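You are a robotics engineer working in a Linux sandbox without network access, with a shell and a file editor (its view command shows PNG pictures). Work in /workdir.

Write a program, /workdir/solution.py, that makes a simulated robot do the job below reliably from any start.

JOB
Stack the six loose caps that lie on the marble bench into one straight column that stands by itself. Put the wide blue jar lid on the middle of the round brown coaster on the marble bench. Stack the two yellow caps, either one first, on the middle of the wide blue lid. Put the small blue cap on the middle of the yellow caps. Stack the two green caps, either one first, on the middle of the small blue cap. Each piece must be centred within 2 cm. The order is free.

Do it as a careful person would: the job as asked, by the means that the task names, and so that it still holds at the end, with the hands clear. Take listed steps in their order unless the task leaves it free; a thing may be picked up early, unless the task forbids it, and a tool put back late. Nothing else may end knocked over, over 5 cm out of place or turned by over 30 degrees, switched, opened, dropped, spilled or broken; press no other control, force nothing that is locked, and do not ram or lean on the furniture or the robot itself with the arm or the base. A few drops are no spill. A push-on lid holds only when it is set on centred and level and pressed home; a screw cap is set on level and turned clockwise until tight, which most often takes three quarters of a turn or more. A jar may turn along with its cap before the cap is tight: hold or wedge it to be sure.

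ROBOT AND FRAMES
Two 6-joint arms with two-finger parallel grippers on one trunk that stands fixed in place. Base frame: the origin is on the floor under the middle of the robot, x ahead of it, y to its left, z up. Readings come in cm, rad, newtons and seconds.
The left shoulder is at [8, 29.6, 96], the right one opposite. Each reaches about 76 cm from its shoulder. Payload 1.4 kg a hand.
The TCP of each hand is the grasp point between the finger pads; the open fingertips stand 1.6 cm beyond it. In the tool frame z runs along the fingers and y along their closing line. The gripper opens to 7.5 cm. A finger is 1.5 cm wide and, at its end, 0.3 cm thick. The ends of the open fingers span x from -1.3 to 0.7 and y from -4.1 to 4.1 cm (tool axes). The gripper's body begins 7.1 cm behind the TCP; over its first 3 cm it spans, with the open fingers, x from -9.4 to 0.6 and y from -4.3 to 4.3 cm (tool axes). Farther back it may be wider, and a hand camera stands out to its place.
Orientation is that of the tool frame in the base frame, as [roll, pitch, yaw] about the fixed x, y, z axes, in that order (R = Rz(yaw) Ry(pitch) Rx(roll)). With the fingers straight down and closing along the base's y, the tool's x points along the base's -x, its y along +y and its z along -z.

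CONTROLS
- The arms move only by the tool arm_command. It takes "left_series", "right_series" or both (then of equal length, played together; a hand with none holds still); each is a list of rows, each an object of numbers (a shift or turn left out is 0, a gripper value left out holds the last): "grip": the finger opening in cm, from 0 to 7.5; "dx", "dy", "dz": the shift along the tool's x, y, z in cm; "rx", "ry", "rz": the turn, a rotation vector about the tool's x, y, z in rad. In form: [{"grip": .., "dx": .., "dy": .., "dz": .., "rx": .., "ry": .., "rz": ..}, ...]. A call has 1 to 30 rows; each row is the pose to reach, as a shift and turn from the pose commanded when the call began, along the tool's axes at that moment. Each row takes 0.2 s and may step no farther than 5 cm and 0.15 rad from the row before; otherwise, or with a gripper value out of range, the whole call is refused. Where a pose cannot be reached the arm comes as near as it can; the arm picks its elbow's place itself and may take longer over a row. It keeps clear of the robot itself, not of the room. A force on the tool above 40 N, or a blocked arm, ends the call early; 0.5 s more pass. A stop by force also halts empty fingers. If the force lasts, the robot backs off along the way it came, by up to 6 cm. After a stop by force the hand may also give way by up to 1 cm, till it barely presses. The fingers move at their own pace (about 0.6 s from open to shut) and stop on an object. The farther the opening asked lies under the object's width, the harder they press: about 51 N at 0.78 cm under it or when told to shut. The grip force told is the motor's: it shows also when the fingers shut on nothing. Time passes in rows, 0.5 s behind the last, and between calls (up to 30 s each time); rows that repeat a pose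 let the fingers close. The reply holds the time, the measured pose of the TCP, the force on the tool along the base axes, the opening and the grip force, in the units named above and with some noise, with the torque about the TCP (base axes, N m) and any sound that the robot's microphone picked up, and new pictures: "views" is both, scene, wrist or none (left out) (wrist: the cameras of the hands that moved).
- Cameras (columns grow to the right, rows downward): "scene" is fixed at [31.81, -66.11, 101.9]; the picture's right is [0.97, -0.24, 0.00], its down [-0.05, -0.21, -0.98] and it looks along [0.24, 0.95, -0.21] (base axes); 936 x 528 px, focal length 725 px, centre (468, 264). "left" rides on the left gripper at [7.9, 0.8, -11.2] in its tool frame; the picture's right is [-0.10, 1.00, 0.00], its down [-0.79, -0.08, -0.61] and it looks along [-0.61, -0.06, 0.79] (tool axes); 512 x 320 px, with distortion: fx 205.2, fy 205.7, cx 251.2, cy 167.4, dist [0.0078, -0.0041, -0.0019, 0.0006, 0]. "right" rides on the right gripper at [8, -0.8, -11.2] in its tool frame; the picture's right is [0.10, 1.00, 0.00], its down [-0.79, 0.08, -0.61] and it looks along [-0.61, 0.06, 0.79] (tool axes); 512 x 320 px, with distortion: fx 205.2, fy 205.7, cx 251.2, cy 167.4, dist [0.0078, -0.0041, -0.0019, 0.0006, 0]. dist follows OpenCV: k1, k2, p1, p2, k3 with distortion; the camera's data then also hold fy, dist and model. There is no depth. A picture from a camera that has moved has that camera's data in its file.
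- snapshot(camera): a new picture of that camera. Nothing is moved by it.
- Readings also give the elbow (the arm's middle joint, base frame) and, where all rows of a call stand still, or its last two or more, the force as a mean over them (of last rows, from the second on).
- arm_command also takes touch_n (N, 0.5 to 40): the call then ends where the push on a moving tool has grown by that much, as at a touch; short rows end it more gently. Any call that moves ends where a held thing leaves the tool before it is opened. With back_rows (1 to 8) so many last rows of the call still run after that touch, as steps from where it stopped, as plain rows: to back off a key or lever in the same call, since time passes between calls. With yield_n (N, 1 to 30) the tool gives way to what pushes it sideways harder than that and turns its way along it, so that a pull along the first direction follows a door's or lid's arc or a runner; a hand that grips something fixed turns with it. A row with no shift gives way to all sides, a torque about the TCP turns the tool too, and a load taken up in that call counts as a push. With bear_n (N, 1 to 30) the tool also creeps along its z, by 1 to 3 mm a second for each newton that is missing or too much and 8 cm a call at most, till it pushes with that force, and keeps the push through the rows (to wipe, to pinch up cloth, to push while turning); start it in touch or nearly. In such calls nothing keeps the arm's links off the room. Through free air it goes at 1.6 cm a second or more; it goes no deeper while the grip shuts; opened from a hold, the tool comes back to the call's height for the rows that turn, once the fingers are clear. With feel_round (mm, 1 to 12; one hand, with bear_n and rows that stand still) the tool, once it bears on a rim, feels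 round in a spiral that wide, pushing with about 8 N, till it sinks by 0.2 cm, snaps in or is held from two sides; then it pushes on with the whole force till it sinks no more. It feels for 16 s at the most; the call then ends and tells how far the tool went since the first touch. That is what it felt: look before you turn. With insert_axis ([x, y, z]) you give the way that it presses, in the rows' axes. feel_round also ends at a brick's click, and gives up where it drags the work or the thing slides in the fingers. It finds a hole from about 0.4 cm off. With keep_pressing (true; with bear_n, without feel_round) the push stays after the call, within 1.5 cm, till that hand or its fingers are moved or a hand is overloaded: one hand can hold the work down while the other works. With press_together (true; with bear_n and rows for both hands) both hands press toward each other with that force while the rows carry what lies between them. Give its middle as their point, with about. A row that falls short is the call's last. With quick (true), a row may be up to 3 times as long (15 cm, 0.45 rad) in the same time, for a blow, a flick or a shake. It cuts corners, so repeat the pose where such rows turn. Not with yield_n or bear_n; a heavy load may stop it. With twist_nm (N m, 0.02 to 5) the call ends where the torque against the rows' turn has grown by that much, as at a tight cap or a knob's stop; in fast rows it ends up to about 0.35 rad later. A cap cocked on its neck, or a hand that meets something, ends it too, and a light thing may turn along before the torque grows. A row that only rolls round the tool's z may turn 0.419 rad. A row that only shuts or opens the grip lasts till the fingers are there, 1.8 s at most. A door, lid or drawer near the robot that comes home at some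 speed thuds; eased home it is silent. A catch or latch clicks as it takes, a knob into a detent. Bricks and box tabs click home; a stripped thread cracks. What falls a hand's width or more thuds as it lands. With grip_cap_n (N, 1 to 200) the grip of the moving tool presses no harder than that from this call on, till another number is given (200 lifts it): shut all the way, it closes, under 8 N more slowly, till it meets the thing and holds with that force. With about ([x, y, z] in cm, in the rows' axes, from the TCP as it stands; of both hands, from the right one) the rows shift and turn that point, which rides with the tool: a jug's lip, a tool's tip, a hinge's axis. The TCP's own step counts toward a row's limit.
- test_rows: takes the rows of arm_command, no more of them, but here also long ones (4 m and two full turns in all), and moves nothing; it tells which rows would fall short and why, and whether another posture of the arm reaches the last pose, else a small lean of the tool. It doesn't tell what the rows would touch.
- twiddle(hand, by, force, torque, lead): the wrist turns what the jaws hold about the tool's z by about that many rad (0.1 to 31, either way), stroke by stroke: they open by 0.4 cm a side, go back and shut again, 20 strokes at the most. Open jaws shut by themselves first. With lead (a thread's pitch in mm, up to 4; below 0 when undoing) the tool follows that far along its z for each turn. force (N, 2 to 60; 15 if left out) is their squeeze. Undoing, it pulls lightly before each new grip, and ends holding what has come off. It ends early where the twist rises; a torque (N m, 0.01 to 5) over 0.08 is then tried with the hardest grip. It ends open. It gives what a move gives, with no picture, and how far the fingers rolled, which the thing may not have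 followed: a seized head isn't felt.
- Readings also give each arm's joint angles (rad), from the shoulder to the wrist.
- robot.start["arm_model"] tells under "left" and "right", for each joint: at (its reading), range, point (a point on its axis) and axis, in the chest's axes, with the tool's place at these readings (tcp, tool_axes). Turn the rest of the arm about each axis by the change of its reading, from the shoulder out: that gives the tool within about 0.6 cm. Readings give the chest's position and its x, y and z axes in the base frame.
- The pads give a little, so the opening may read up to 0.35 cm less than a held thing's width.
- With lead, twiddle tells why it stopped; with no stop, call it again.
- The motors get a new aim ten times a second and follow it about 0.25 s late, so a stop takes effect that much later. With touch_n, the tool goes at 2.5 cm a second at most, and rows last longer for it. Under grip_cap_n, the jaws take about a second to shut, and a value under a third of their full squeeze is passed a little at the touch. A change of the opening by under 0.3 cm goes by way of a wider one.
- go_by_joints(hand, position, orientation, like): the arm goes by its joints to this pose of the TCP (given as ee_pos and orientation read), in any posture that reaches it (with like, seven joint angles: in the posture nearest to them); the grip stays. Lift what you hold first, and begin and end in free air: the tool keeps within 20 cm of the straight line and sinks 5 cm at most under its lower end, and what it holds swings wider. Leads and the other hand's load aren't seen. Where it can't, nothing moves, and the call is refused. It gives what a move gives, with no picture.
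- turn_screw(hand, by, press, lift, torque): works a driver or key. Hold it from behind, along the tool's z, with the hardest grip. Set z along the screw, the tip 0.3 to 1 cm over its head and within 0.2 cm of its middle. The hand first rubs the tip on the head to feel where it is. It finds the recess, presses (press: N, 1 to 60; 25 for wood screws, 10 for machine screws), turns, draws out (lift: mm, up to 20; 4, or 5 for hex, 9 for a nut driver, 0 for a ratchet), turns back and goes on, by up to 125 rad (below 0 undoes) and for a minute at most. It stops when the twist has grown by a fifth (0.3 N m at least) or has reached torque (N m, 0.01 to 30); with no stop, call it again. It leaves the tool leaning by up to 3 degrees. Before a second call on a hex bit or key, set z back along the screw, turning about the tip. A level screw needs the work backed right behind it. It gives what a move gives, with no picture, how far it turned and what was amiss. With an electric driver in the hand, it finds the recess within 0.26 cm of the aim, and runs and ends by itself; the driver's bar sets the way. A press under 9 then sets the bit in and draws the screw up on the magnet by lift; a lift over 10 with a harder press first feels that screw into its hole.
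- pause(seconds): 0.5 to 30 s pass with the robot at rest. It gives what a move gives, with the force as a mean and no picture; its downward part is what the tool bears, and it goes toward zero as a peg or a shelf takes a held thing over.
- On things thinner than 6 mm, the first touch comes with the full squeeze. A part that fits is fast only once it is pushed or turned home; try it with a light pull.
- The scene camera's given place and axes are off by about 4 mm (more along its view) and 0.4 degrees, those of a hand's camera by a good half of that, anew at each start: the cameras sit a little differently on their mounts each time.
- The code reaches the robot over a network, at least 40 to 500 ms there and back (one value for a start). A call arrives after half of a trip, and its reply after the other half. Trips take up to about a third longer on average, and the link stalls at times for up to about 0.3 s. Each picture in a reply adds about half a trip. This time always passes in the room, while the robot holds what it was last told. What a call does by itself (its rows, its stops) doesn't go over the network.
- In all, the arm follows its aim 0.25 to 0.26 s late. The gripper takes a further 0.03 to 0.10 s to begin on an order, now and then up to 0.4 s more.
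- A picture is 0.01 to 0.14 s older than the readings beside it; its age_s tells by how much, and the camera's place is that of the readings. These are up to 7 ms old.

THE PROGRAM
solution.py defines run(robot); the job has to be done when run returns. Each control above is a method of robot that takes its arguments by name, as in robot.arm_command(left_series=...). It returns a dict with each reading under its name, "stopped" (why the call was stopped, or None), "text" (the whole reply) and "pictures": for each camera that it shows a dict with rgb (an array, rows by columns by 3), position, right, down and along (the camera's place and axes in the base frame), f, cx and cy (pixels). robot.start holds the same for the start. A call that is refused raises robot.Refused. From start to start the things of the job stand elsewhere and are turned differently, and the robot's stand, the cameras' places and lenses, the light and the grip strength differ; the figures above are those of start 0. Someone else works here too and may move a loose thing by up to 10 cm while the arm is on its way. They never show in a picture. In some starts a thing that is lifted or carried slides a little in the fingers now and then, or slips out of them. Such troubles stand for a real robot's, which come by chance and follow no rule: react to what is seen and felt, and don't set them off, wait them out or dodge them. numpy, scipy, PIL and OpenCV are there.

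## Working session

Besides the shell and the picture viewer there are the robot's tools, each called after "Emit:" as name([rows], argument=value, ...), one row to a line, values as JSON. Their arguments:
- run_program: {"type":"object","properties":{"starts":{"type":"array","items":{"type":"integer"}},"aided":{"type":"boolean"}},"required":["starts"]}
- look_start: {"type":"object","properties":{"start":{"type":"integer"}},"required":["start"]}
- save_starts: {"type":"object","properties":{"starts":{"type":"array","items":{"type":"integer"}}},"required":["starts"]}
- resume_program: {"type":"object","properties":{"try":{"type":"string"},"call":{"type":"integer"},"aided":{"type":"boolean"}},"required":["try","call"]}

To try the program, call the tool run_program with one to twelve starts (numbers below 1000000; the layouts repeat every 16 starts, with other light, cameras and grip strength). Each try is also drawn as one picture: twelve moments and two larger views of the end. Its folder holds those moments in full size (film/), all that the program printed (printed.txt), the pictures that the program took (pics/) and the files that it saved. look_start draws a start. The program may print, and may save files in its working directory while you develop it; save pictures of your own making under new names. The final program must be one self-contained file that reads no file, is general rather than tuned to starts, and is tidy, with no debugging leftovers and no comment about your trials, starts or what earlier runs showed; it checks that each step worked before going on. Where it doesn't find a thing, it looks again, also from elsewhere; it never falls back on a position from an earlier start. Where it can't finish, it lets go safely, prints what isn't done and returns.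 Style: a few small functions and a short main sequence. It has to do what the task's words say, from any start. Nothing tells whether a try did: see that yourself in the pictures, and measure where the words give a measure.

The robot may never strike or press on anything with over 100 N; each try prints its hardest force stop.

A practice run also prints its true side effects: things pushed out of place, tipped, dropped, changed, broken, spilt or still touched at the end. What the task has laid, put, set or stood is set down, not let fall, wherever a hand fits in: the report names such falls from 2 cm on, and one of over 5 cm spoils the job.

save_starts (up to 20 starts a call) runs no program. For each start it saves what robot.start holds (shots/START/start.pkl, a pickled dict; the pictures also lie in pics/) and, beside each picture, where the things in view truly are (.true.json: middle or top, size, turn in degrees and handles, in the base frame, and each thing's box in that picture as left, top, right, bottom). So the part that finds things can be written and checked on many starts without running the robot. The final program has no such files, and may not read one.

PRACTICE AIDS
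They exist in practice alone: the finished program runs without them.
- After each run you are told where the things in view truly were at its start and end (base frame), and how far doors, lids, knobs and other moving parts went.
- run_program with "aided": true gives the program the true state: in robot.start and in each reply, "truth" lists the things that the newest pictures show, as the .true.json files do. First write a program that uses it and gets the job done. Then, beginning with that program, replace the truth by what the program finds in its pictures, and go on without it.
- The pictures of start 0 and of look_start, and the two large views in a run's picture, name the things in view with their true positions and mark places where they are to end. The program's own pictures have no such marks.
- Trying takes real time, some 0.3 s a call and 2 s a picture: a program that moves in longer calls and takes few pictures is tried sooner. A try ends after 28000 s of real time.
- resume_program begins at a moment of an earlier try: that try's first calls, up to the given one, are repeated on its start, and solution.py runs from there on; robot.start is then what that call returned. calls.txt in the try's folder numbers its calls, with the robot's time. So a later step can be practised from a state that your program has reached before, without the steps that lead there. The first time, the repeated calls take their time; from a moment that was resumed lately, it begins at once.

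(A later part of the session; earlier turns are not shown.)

View /workdir/runs/009_start0/film.png

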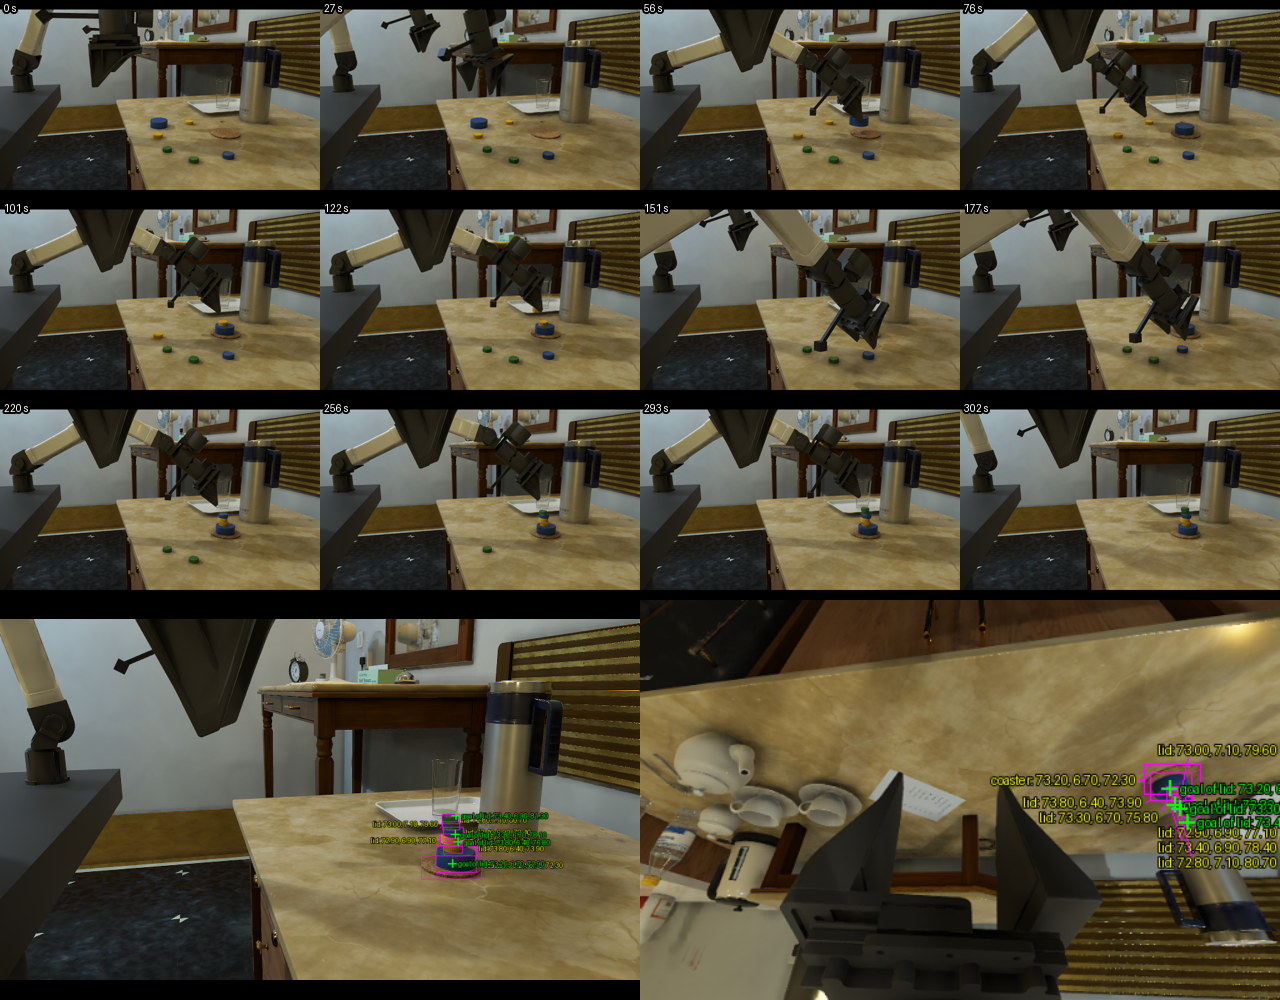

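```bash
cd /workdir && wc -l main.py dev.py && sed -n 1,450p main.py
```

```text
  892 main.py
   61 dev.py
  953 total
"""Stack the six caps into one column on the coaster.

Every piece is a cylinder whose silhouette is fitted in the pictures. One Kalman filter holds the
pieces' places together with the errors of the cameras and arms, so that each look from close by
corrects the hand against the piece it works on. Lengths are in cm, angles in rad.
"""
from collections import namedtuple
from functools import partial

import cv2
import numpy as np
from scipy.spatial.transform import Rotation

# bare: the height left free under the fingertips; leeway: how far off centre the next piece may stand on it
Kind = namedtuple("Kind", "name colour radius height bevel bare leeway")
COASTER = Kind("coaster", "cork", 5.0, 0.6, 0.05, 0.0, 1.55)
LID = Kind("wide blue lid", "blue", 3.29, 2.6, 0.2, 1.3, 0.9)
YELLOW = Kind("yellow cap", "yellow", 1.61, 1.3, 0.2, 0.27, 0.7)
BLUE = Kind("small blue cap", "blue", 1.61, 1.3, 0.2, 0.27, 0.7)
GREEN = Kind("green cap", "green", 1.36, 1.1, 0.2, 0.22, 0.7)
COLUMN = [COASTER, LID, YELLOW, YELLOW, BLUE, GREEN, GREEN]
BENCH = 72.0
UP = np.array([0.0, 0.0, 1.0])
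DOWNWARD = np.diag([-1.0, 1.0, -1.0])  # tool axes with the fingers straight down

OPEN = 7.5
GRIP_FORCE = 20
HOVER = 3.6  # the height over a goal from which the hand closes in on it
FINE = 0.9  # the length of a row on that way
EFFORTS = ((0.8, 0), (0.5, 0), (0.5, 0.07), (0.45, 0.15))  # least bend of the elbow, and slant of a piece as it is set down
PAD = np.array([0.2, 0.0, 1.25])  # the point between the fingertips that a piece's axis passes through
TIP = np.array([0.6, 0.0, 1.57])  # the lowest corner of a leaning fingertip
FINGER_EDGE = np.array([[-1.59, 0.02, 0.3], [-0.46, 0.02, 1.57], [0.6, 0.03, 1.57], [0.6, 0.3, 1.57], [0.7, 0.61, -0.6]])
JOINT_PLAY = np.array([0.003, 0.014, 0.008, 0.006, 0.003, 0.003])  # how far friction holds each joint behind its aim


class Mishap(Exception):
    """A step did not work out; the main loop looks again and starts the piece anew."""


# Geometry

def unit(v):
    return v / np.linalg.norm(v, axis=-1, keepdims=True)


def ramp(x, low, high):
    return np.clip((x - low) / (high - low), 0, 1)


def turn(vector):
    return cv2.Rodrigues(np.array(vector, float))[0]


def frame(axes, position):
    pose = np.eye(4)
    pose[:3, :3], pose[:3, 3] = axes, position
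    return pose


def shifted(pose, by):
    return frame(pose[:3, :3], pose[:3, 3] + by)


def apply(pose, points):
    return points @ pose[:3, :3].T + pose[:3, 3]


def local(pose, points):
    return (points - pose[:3, 3]) @ pose[:3, :3]


def gap(start, end):
    """Shift and rotation vector, in base axes, that lead from one pose to another."""
    return np.r_[end[:3, 3] - start[:3, 3], Rotation.from_matrix(end[:3, :3] @ start[:3, :3].T).as_rotvec()]


def between(start, end, share):
    way = share * gap(start, end)
    return frame(turn(way[3:]) @ start[:3, :3], start[:3, 3] + way[:3])


def leaning(heading, tilt):
    """Tool axes with the fingers closing level and leaning from straight down towards the heading."""
    return turn([0, 0, heading]) @ turn([0, -tilt, 0]) @ DOWNWARD


def apart(a, b):
    return float(np.hypot(*(a - b)[:2]))


def block(near, far, steps):
    """Points that fill the space between two rectangles, each given as (x0, x1, y0, y1, z)."""
    return np.array([(x, y, z) for x0, x1, y0, y1, z in np.linspace(near, far, steps)
                     for x in np.linspace(x0, x1, 3) for y in np.linspace(y0, y1, 3)])


def fingers(width):
    y = width / 2
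    finger = block((-0.5, 0.6, y, y + 0.3, 1.57), (-6.0, 0.9, y, y + 2.0, -6.0), 10)
    return [finger, finger * [1, -1, 1]]


PALM = block((-9.4, 0.9, -4.5, 4.5, -6.0), (-9.4, 0.9, -4.5, 4.5, -10.0), 3)
WRIST = block((-7.5, -1.3, -3, 3, -10.0), (-8.0, -0.8, -3.5, 3.5, -26.0), 9)
CAMERA_BOOM = block((-1.5, 1.5, -1.2, 1.2, -12.0), (5.0, 8.0, -1.2, 1.2, -12.0), 3)
CAMERA_BODY = block((-1.2, 1.2, -1.2, 1.2, -0.2), (-1.2, 1.2, -1.2, 1.2, -2.6), 3)  # in the camera's axes


# Pictures

def camera_pose(picture):
    axes = np.transpose([picture[k] for k in ("right", "down", "along")])
    return frame(Rotation.from_matrix(axes).as_matrix(), picture["position"])


class View:
    """A picture with its camera, and for each colour a map of how well the pixels match it."""

    def __init__(self, picture):
        self.rgb = picture["rgb"].astype(np.float32)
        self.pose = camera_pose(picture)
        self.focal = np.array([picture["f"], picture.get("fy", picture["f"])])
        self.middle = np.array([picture["cx"], picture["cy"]]) - 0.5
        self.dist = np.array(picture.get("dist", np.zeros(5)), float)
        self.hands = self.cover([])
        log = np.log(cv2.GaussianBlur(self.rgb, (0, 0), 0.8) + 6)
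        red, blue, light = log[..., 0] - log[..., 1], log[..., 2] - log[..., 1], log.max(2)
        marble = (abs(red - 0.13) < 0.12) & (abs(blue + 0.42) < 0.2) & (light > 4.3)
        if marble.sum() < 100:
            raise Mishap("the bench is not in view")
        red, blue, light = (x - np.median(x[marble]) for x in (red, blue, light))
        self.match = {
            "yellow": ramp(-blue, 0.25, 0.55) * ramp(red, 0.36, 0.28) * ramp(red, -0.1, -0.03) * ramp(light, -1.3, -1.0),
            "green": ramp(-red - 0.3 * abs(blue), 0.1, 0.3) * ramp(blue, 0.5, 0.35),
            "blue": ramp(blue, 0.35, 0.55) * ramp(-red - light, -0.1, 0.1),
            "cork": ramp(red + 0.33 * blue, 0.02, 0.08) * ramp(red, 0.4, 0.3) * ramp(abs(blue + 0.1), 0.45, 0.35) * ramp(light, -1.2, -0.9),
            "dark": ramp(-light, 0.3, 0.9)}

    def project(self, points):
        points = local(self.pose, np.reshape(points, (-1, 3)))
        x, y = (points[:, :2] / np.maximum(points[:, 2:], 0.5)).T
        k1, k2, p1, p2, _ = self.dist
        r2 = np.minimum(x * x + y * y, 4)
        grow = 1 + k1 * r2 + k2 * r2 * r2
        bent = np.c_[x * grow + 2 * p1 * x * y + p2 * (r2 + 2 * x * x), y * grow + p1 * (r2 + 2 * y * y) + 2 * p2 * x * y]
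        return bent * self.focal + self.middle

    def ray(self, pixel):
        flat = cv2.undistortPoints(((pixel - self.middle) / self.focal).reshape(1, 1, 2), np.eye(3), self.dist)
        return unit(self.pose[:3, :3] @ np.r_[flat.ravel(), 1])

    def depth(self, point):
        return local(self.pose, point)[2]

    def cover(self, bodies, margin=0):
        """Mask of the pixels behind convex bodies, each given by its points."""
        mask = np.zeros(self.rgb.shape[:2], np.uint8)
        for points in bodies:
            if local(self.pose, points)[:, 2].min() > 1:
                cv2.fillConvexPoly(mask, cv2.convexHull(np.int32(16 * self.project(points))), 1, shift=4)
        return cv2.dilate(mask, cv2.getStructuringElement(cv2.MORPH_ELLIPSE, (2 * margin + 1,) * 2)).astype(np.float32)


def sample(image, pixels):
    pixels = np.atleast_3d(pixels.T).T.astype(np.float32) if pixels.ndim == 2 else pixels.astype(np.float32)
    return cv2.remap(image, pixels[..., 0], pixels[..., 1], cv2.INTER_LINEAR, borderMode=cv2.BORDER_REPLICATE)


def cylinder(kind, up=UP):
    """Points on the rims of a piece, as offsets from its centre."""
    side = unit(np.cross(up, [1, 0, 0]))
    angle = np.linspace(0, 2 * np.pi, 72, endpoint=False)[:, None]
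    ring = np.cos(angle) * side + np.sin(angle) * np.cross(up, side)
    r, h, b = kind.radius, kind.height / 2, kind.bevel
    return np.vstack([ring * x + up * z for x, z in ((r, -h), (r, h - b), (r - 0.3 * b, h - 0.3 * b), (r - b, h))])


def silhouette(body, view, centre):
    """Evenly spaced points on a convex body's outline in the picture, and its outward normals there."""
    pixels = view.project(centre + body)
    hull = cv2.convexHull(pixels.astype(np.float32), returnPoints=False)[:, 0]
    hull = np.r_[hull, hull[0]]
    along = np.r_[0, np.cumsum(np.linalg.norm(np.diff(pixels[hull], axis=0), axis=1))]
    points = centre + np.column_stack([np.interp(np.arange(64) * along[-1] / 64, along, c) for c in body[hull].T])
    pixels = view.project(points)
    tangent = unit(np.roll(pixels, -1, 0) - np.roll(pixels, 1, 0) + 1e-9)
    return points, np.c_[tangent[:, 1], -tangent[:, 0]]


def fingertips(width, view, offset):
    """Points on the outlines of both fingertips, in tool axes, and the outward normals in the picture."""
    points, normals = [], []
    for side in (1, -1):
        corners = (FINGER_EDGE + [0, width / 2, 0]) * [1, side, 1] + offset
        for a, b, count in zip(corners, corners[1:], (6, 8, 5, 12)):
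            dx, dy = unit(view.project(b) - view.project(a))[0]
            points += [a + share * (b - a) for share in np.linspace(0.15, 0.85, count)]
            normals += [(side * dy, -side * dx)] * count
    return np.array(points), np.array(normals)


def edges(view, colour, pixels, normals, reach):
    """Along each normal: how many pixels out the colour ends, and how clearly."""
    steps = np.arange(-reach - 3, reach + 3.01, 0.5)
    match = sample(view.match[colour], pixels[:, None] + steps[:, None] * normals[:, None])
    total = np.c_[np.zeros(len(match)), np.cumsum(match, 1)]
    drop = (total[:, 6:-7] - total[:, :-13] - total[:, 13:] + total[:, 7:-6]) / 6
    best = np.argmax(drop * (1 - 0.3 * (steps[6:-6] / reach) ** 2), 1)
    shift, across = steps[6:-6][best], np.arange(-2.5, 2.51, 0.5)
    for _ in range(2):
        rgb = sample(view.rgb, pixels[:, None] + (shift[:, None] + across)[..., None] * normals[:, None])
        outer = rgb[:, -2:].mean(1, keepdims=True)
        contrast = rgb[:, :2].mean(1, keepdims=True) - outer
        inside = ((rgb - outer) * contrast).sum(2) / ((contrast ** 2).sum(2) + 1)
        shift = shift + np.clip(0.5 * np.clip(inside, 0, 1).sum(1) - 2.75, -1, 1)
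    return shift, drop[np.arange(len(best)), best]


Fit = namedtuple("Fit", "centre information visible agreeing")


def fit(view, colour, outline, guess, spread, hidden):
    """Shift a model until its outline lies on the picture's edges."""
    centre, prior = np.array(guess, float), np.diag(np.ones(3) / np.square(spread))
    for reach in (6, 4, 3):
        points, normals = outline(view, centre)
        pixels = view.project(points)
        shift, clarity = edges(view, colour, pixels, normals, reach)
        visible = (sample(hidden, pixels)[0] < 0.5) & (pixels > 4).all(1) & (pixels < np.array(hidden.shape[::-1]) - 5).all(1)
        slope = np.column_stack([((view.project(points + 0.01 * axis) - pixels) * normals).sum(1) / 0.01 for axis in np.eye(3)])
        step = np.zeros(3)
        for scale in np.geomspace(reach, 1.0, 6):
            weight = visible * ramp(clarity, 0.15, 0.5) / (1 + ((shift - slope @ step) / scale) ** 2) ** 2
            information = slope.T * weight @ slope
            step = np.linalg.solve(information + prior, slope.T * weight @ shift + prior @ (guess - centre))
        centre = centre + step
    return Fit(centre, information, visible.mean(), (weight > 0.15).sum() / max(visible.sum(), 1))


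def snap(view, colour, body, centre, hidden, reach):
    """Move a body across the line of sight, by up to reach pixels, to where it best covers its colour."""
    pixels = view.project(centre + body)
    low = np.floor(pixels.min(0)).astype(int) - 5
    size = np.ceil(pixels.max(0)).astype(int) + 6 - low
    inside = cv2.fillConvexPoly(np.zeros(size[::-1], np.float32), cv2.convexHull(np.int32(16 * (pixels - low))), 1, shift=4)
    pattern = 2 * inside - cv2.dilate(inside, np.ones((9, 9)))
    score = (view.match[colour] - 0.4) * (1 - hidden)
    window = cv2.warpAffine(score, np.c_[np.eye(2), reach - low].astype(float), tuple((size + 2 * reach).tolist()))
    best = np.array(cv2.minMaxLoc(cv2.matchTemplate(window, pattern, cv2.TM_CCORR))[3]) - reach
    return centre + view.pose[:3, :2] @ (best / view.focal * view.depth(centre))


def find(view, kind, guess, spread, hidden, reach, up=UP):
    body = cylinder(kind, up)
    return fit(view, kind.colour, partial(silhouette, body), snap(view, kind.colour, body, guess, hidden, reach), spread, hidden)


# Cameras and arms

class Eye:
    """A camera whose true pose is off its readings by a turn, a shift, and a shift that changes with its slant."""

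    def __init__(self, name, state, slot):
        self.name, self.state, self.slot = name, state, slot
        self.mount = self.given_mount = self.reading = np.eye(4)
        self.looked_from = self.load = None

    def pose(self, errors=None):
        spin, shift, lever = (self.state[self.slot] if errors is None else errors).reshape(3, 3)
        axes = self.reading[:3, :3]
        return frame(axes @ turn(spin), self.reading[:3, 3] + shift + (axes - DOWNWARD) @ lever)

    def view(self, reply):
        view = View(reply["pictures"][self.name])
        self.reading = view.pose @ np.linalg.inv(self.given_mount)
        view.pose = self.pose() @ self.mount
        return view


Load = namedtuple("Load", "thing centre up")  # a held piece, in tool axes


class Arm(Eye):
    """One arm: its kinematics, and straight moves that make up for the friction in its joints."""

    def __init__(self, name, state, slot, robot):
        super().__init__(name, state, slot)
        self.robot, model = robot, robot.start["arm_model"][name]
        chest = frame(np.transpose(robot.start["chest axes"]), robot.start["chest position"])
        self.used = np.flatnonzero(np.linalg.norm(model["axis"], axis=1) > 0.5)
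        self.axes = unit(np.array(model["axis"])[self.used] @ chest[:3, :3].T)
        self.pivots = apply(chest, np.array(model["point"])[self.used])
        self.zero, self.limits = np.array(model["at"])[self.used], np.array(model["range"])[self.used]
        self.tool = frame(Rotation.from_matrix(chest[:3, :3] @ np.transpose(model["tool_axes"])).as_matrix(), apply(chest, np.array(model["tcp"])))
        self.read(robot.start)
        self.aim, self.play, self.parked = self.joints, np.array([-JOINT_PLAY, JOINT_PLAY]), False
        self.mount = self.given_mount = np.linalg.inv(self.reading) @ camera_pose(robot.start["pictures"][name])

    def read(self, reply):
        self.joints = np.array(reply[f"{self.name}_joint angles"])[self.used]
        self.width = reply[f"{self.name}_grip_width"]
        self.reading = self.forward(self.joints)[0]

    def bulk(self):
        """The convex parts of the hand other than the fingers, as points in tool axes."""
        return [PALM, WRIST, CAMERA_BOOM, apply(self.mount, CAMERA_BODY)]

    def shape(self):
        """All convex parts of the hand as it is now, its load included."""
        load = [self.load.centre + cylinder(self.load.thing.kind, self.load.up)] if self.load else []
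        return self.bulk() + fingers(self.width) + load

    def heading(self, point):
        return np.arctan2(*(point - self.pivots[0])[1::-1])

    def forward(self, joints):
        """The tool's pose as it would be read at these joint angles, and its Jacobian."""
        pose, lines = np.eye(4), []
        for axis, pivot, angle in zip(self.axes, self.pivots, joints - self.zero):
            lines.append((pose[:3, :3] @ axis, apply(pose, pivot)))
            rotation = turn(axis * angle)
            pose = pose @ frame(rotation, pivot - rotation @ pivot)
        pose = pose @ self.tool
        axes, pivots = np.transpose(lines, (1, 0, 2))
        return pose, np.vstack([np.cross(axes, pose[:3, 3] - pivots).T, axes.T])

    def inverse(self, reading, joints, least_elbow=0.28):
        """Joint angles near the given ones for this reading, with the elbow still bent, and whether they get there."""
        low, high = self.limits[:, 0] + 0.03, self.limits[:, 1] - 0.03
        low[2] = least_elbow
        for _ in range(15):
            now, jacobian = self.forward(joints)
            error = gap(now, reading)
            if np.abs(error * [1, 1, 1, 30, 30, 30]).max() < 0.003:
                return joints, True
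            step = np.linalg.lstsq(jacobian, error, rcond=None)[0]
            joints = np.clip(joints + step / max(1, np.abs(step).max() / 0.5), low, high)
        return joints, False

    def reading_for(self, pose):
        spin, shift, lever = self.state[self.slot].reshape(3, 3)
        axes = pose[:3, :3] @ turn(-spin)
        return frame(axes, pose[:3, 3] - shift - (axes - DOWNWARD) @ lever)

    def reaches(self, pose, least_elbow):
        return self.inverse(self.reading_for(pose), self.zero, least_elbow)[1]

    def call(self, control, **arguments):
        try:
            reply = getattr(self.robot, control)(**arguments)
        except self.robot.Refused as refusal:
            reply = {"stopped": refusal}
        else:
            self.read(reply)
        if reply["stopped"]:
            self.aim = self.joints
            raise Mishap(f"the {self.name} arm stopped: {reply['stopped']}")

    def move(self, pose, stride=2.0):
        """Go straight to a true pose. Each joint is aimed beyond its path by its play, in the way it turns."""
        start, end, aimed = self.reading, self.reading_for(pose), self.forward(self.aim)[0]
        length, angle = np.linalg.norm(gap(start, end).reshape(2, 3), axis=1)
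        count = int(min(max(length / stride, angle / 0.07) + 1, 30))
        joints, lead, rows = self.joints, self.aim - self.joints, []
        for share in np.arange(1, count + 1) / count:
            step = self.inverse(between(start, end, share), joints)[0] - joints
            joints, lead = joints + step, np.clip(lead + 10 * step, *self.play)
            row = gap(aimed, self.forward(joints + lead)[0]).reshape(2, 3) @ aimed[:3, :3]
            rows.append(dict(zip(("dx", "dy", "dz", "rx", "ry", "rz"), row.ravel().tolist())))
        self.aim, self.parked = joints + lead, False
        self.call("arm_command", **{f"{self.name}_series": rows})
        if stride == FINE:
            turning = np.array([step < -JOINT_PLAY / 2, step > JOINT_PLAY / 2])
            self.play += 0.25 * turning * np.clip(self.aim - self.joints - self.play, -0.008, 0.008)

    def miss(self, pose):
        return gap(self.pose(), pose)[:3]

    def grip(self, width):
        self.call("arm_command", **{f"{self.name}_series": [{"grip": float(width)}] * 2}, grip_cap_n=GRIP_FORCE)

    def grips(self, kind):
        return abs(self.width - 2 * kind.radius + 0.15) < 0.45

    def fix_aim(self):
        """Command the present pose outright, in free air, so that the aim is known again."""
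        like = np.zeros(7)
        like[self.used] = self.aim = self.joints
        orientation = Rotation.from_matrix(self.reading[:3, :3]).as_euler("xyz")
        self.call("go_by_joints", hand=self.name, position=self.reading[:3, 3].tolist(), orientation=orientation.tolist(), like=like.tolist())


# What is where

class Thing:
    def __init__(self, kind, state, slot):
        self.kind, self.state, self.slot = kind, state, slot
        self.mapped = False  # it has a place on the map
        self.present = False  # and was there when that place was last in sight
        self.seen = None  # in the last picture: found, not found, or (None) hidden

    @property
    def centre(self):
        return self.state[self.slot].copy()

    @property
    def top(self):
        return self.centre[2] + self.kind.height / 2

    def body(self):
        return self.centre + cylinder(self.kind)

    def lies_on(self, other, within):
        return abs(self.top - self.kind.height - other.top) < 0.55 and apart(self.centre, other.centre) < within


class World:
    """The map of the things and the errors of the three cameras, kept in one Kalman filter."""

    def __init__(self, robot):
        self.robot, self.state = robot, np.zeros(27 + 3 * len(COLUMN))
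        self.scene = Eye("scene", self.state, np.arange(9))
        self.arms = [Arm(name, self.state, np.arange(9) + start, robot) for name, start in (("left", 9), ("right", 18))]
        self.things = [Thing(kind, self.state, np.arange(3) + 27 + 3 * i) for i, kind in enumerate(COLUMN)]
        self.cov = np.diag(np.repeat([0.007, 0.5, 0] + [0.05, 0.6, 1.5] * 2 + [1] * len(COLUMN), 3) ** 2)
        self.ground = []  # places where things lay at first, and so on the bench

    def standing(self):
        return [thing for thing in self.things if thing.present]

    def unheld(self):
        return [thing for thing in self.things if not any(arm.load and arm.load.thing is thing for arm in self.arms)]

    def missing(self):
        return [thing for thing in self.unheld() if not thing.present]

    def column(self):
        """The coaster and the pieces that stand centred on it in the right order."""
        column = [thing for thing in self.things[:1] if thing.present]
        for level, kind in enumerate(COLUMN[1:], 1):
            for piece in self.standing():
                if len(column) == level and piece.kind is kind:
                    bears = any(other.lies_on(piece, kind.radius) for other in self.standing())
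                    if piece.lies_on(column[-1], column[-1].kind.leeway + 0.3 * bears):
                        column.append(piece)
        return column

    def put(self, thing, centre, across, vertical):
        self.state[thing.slot] = centre
```

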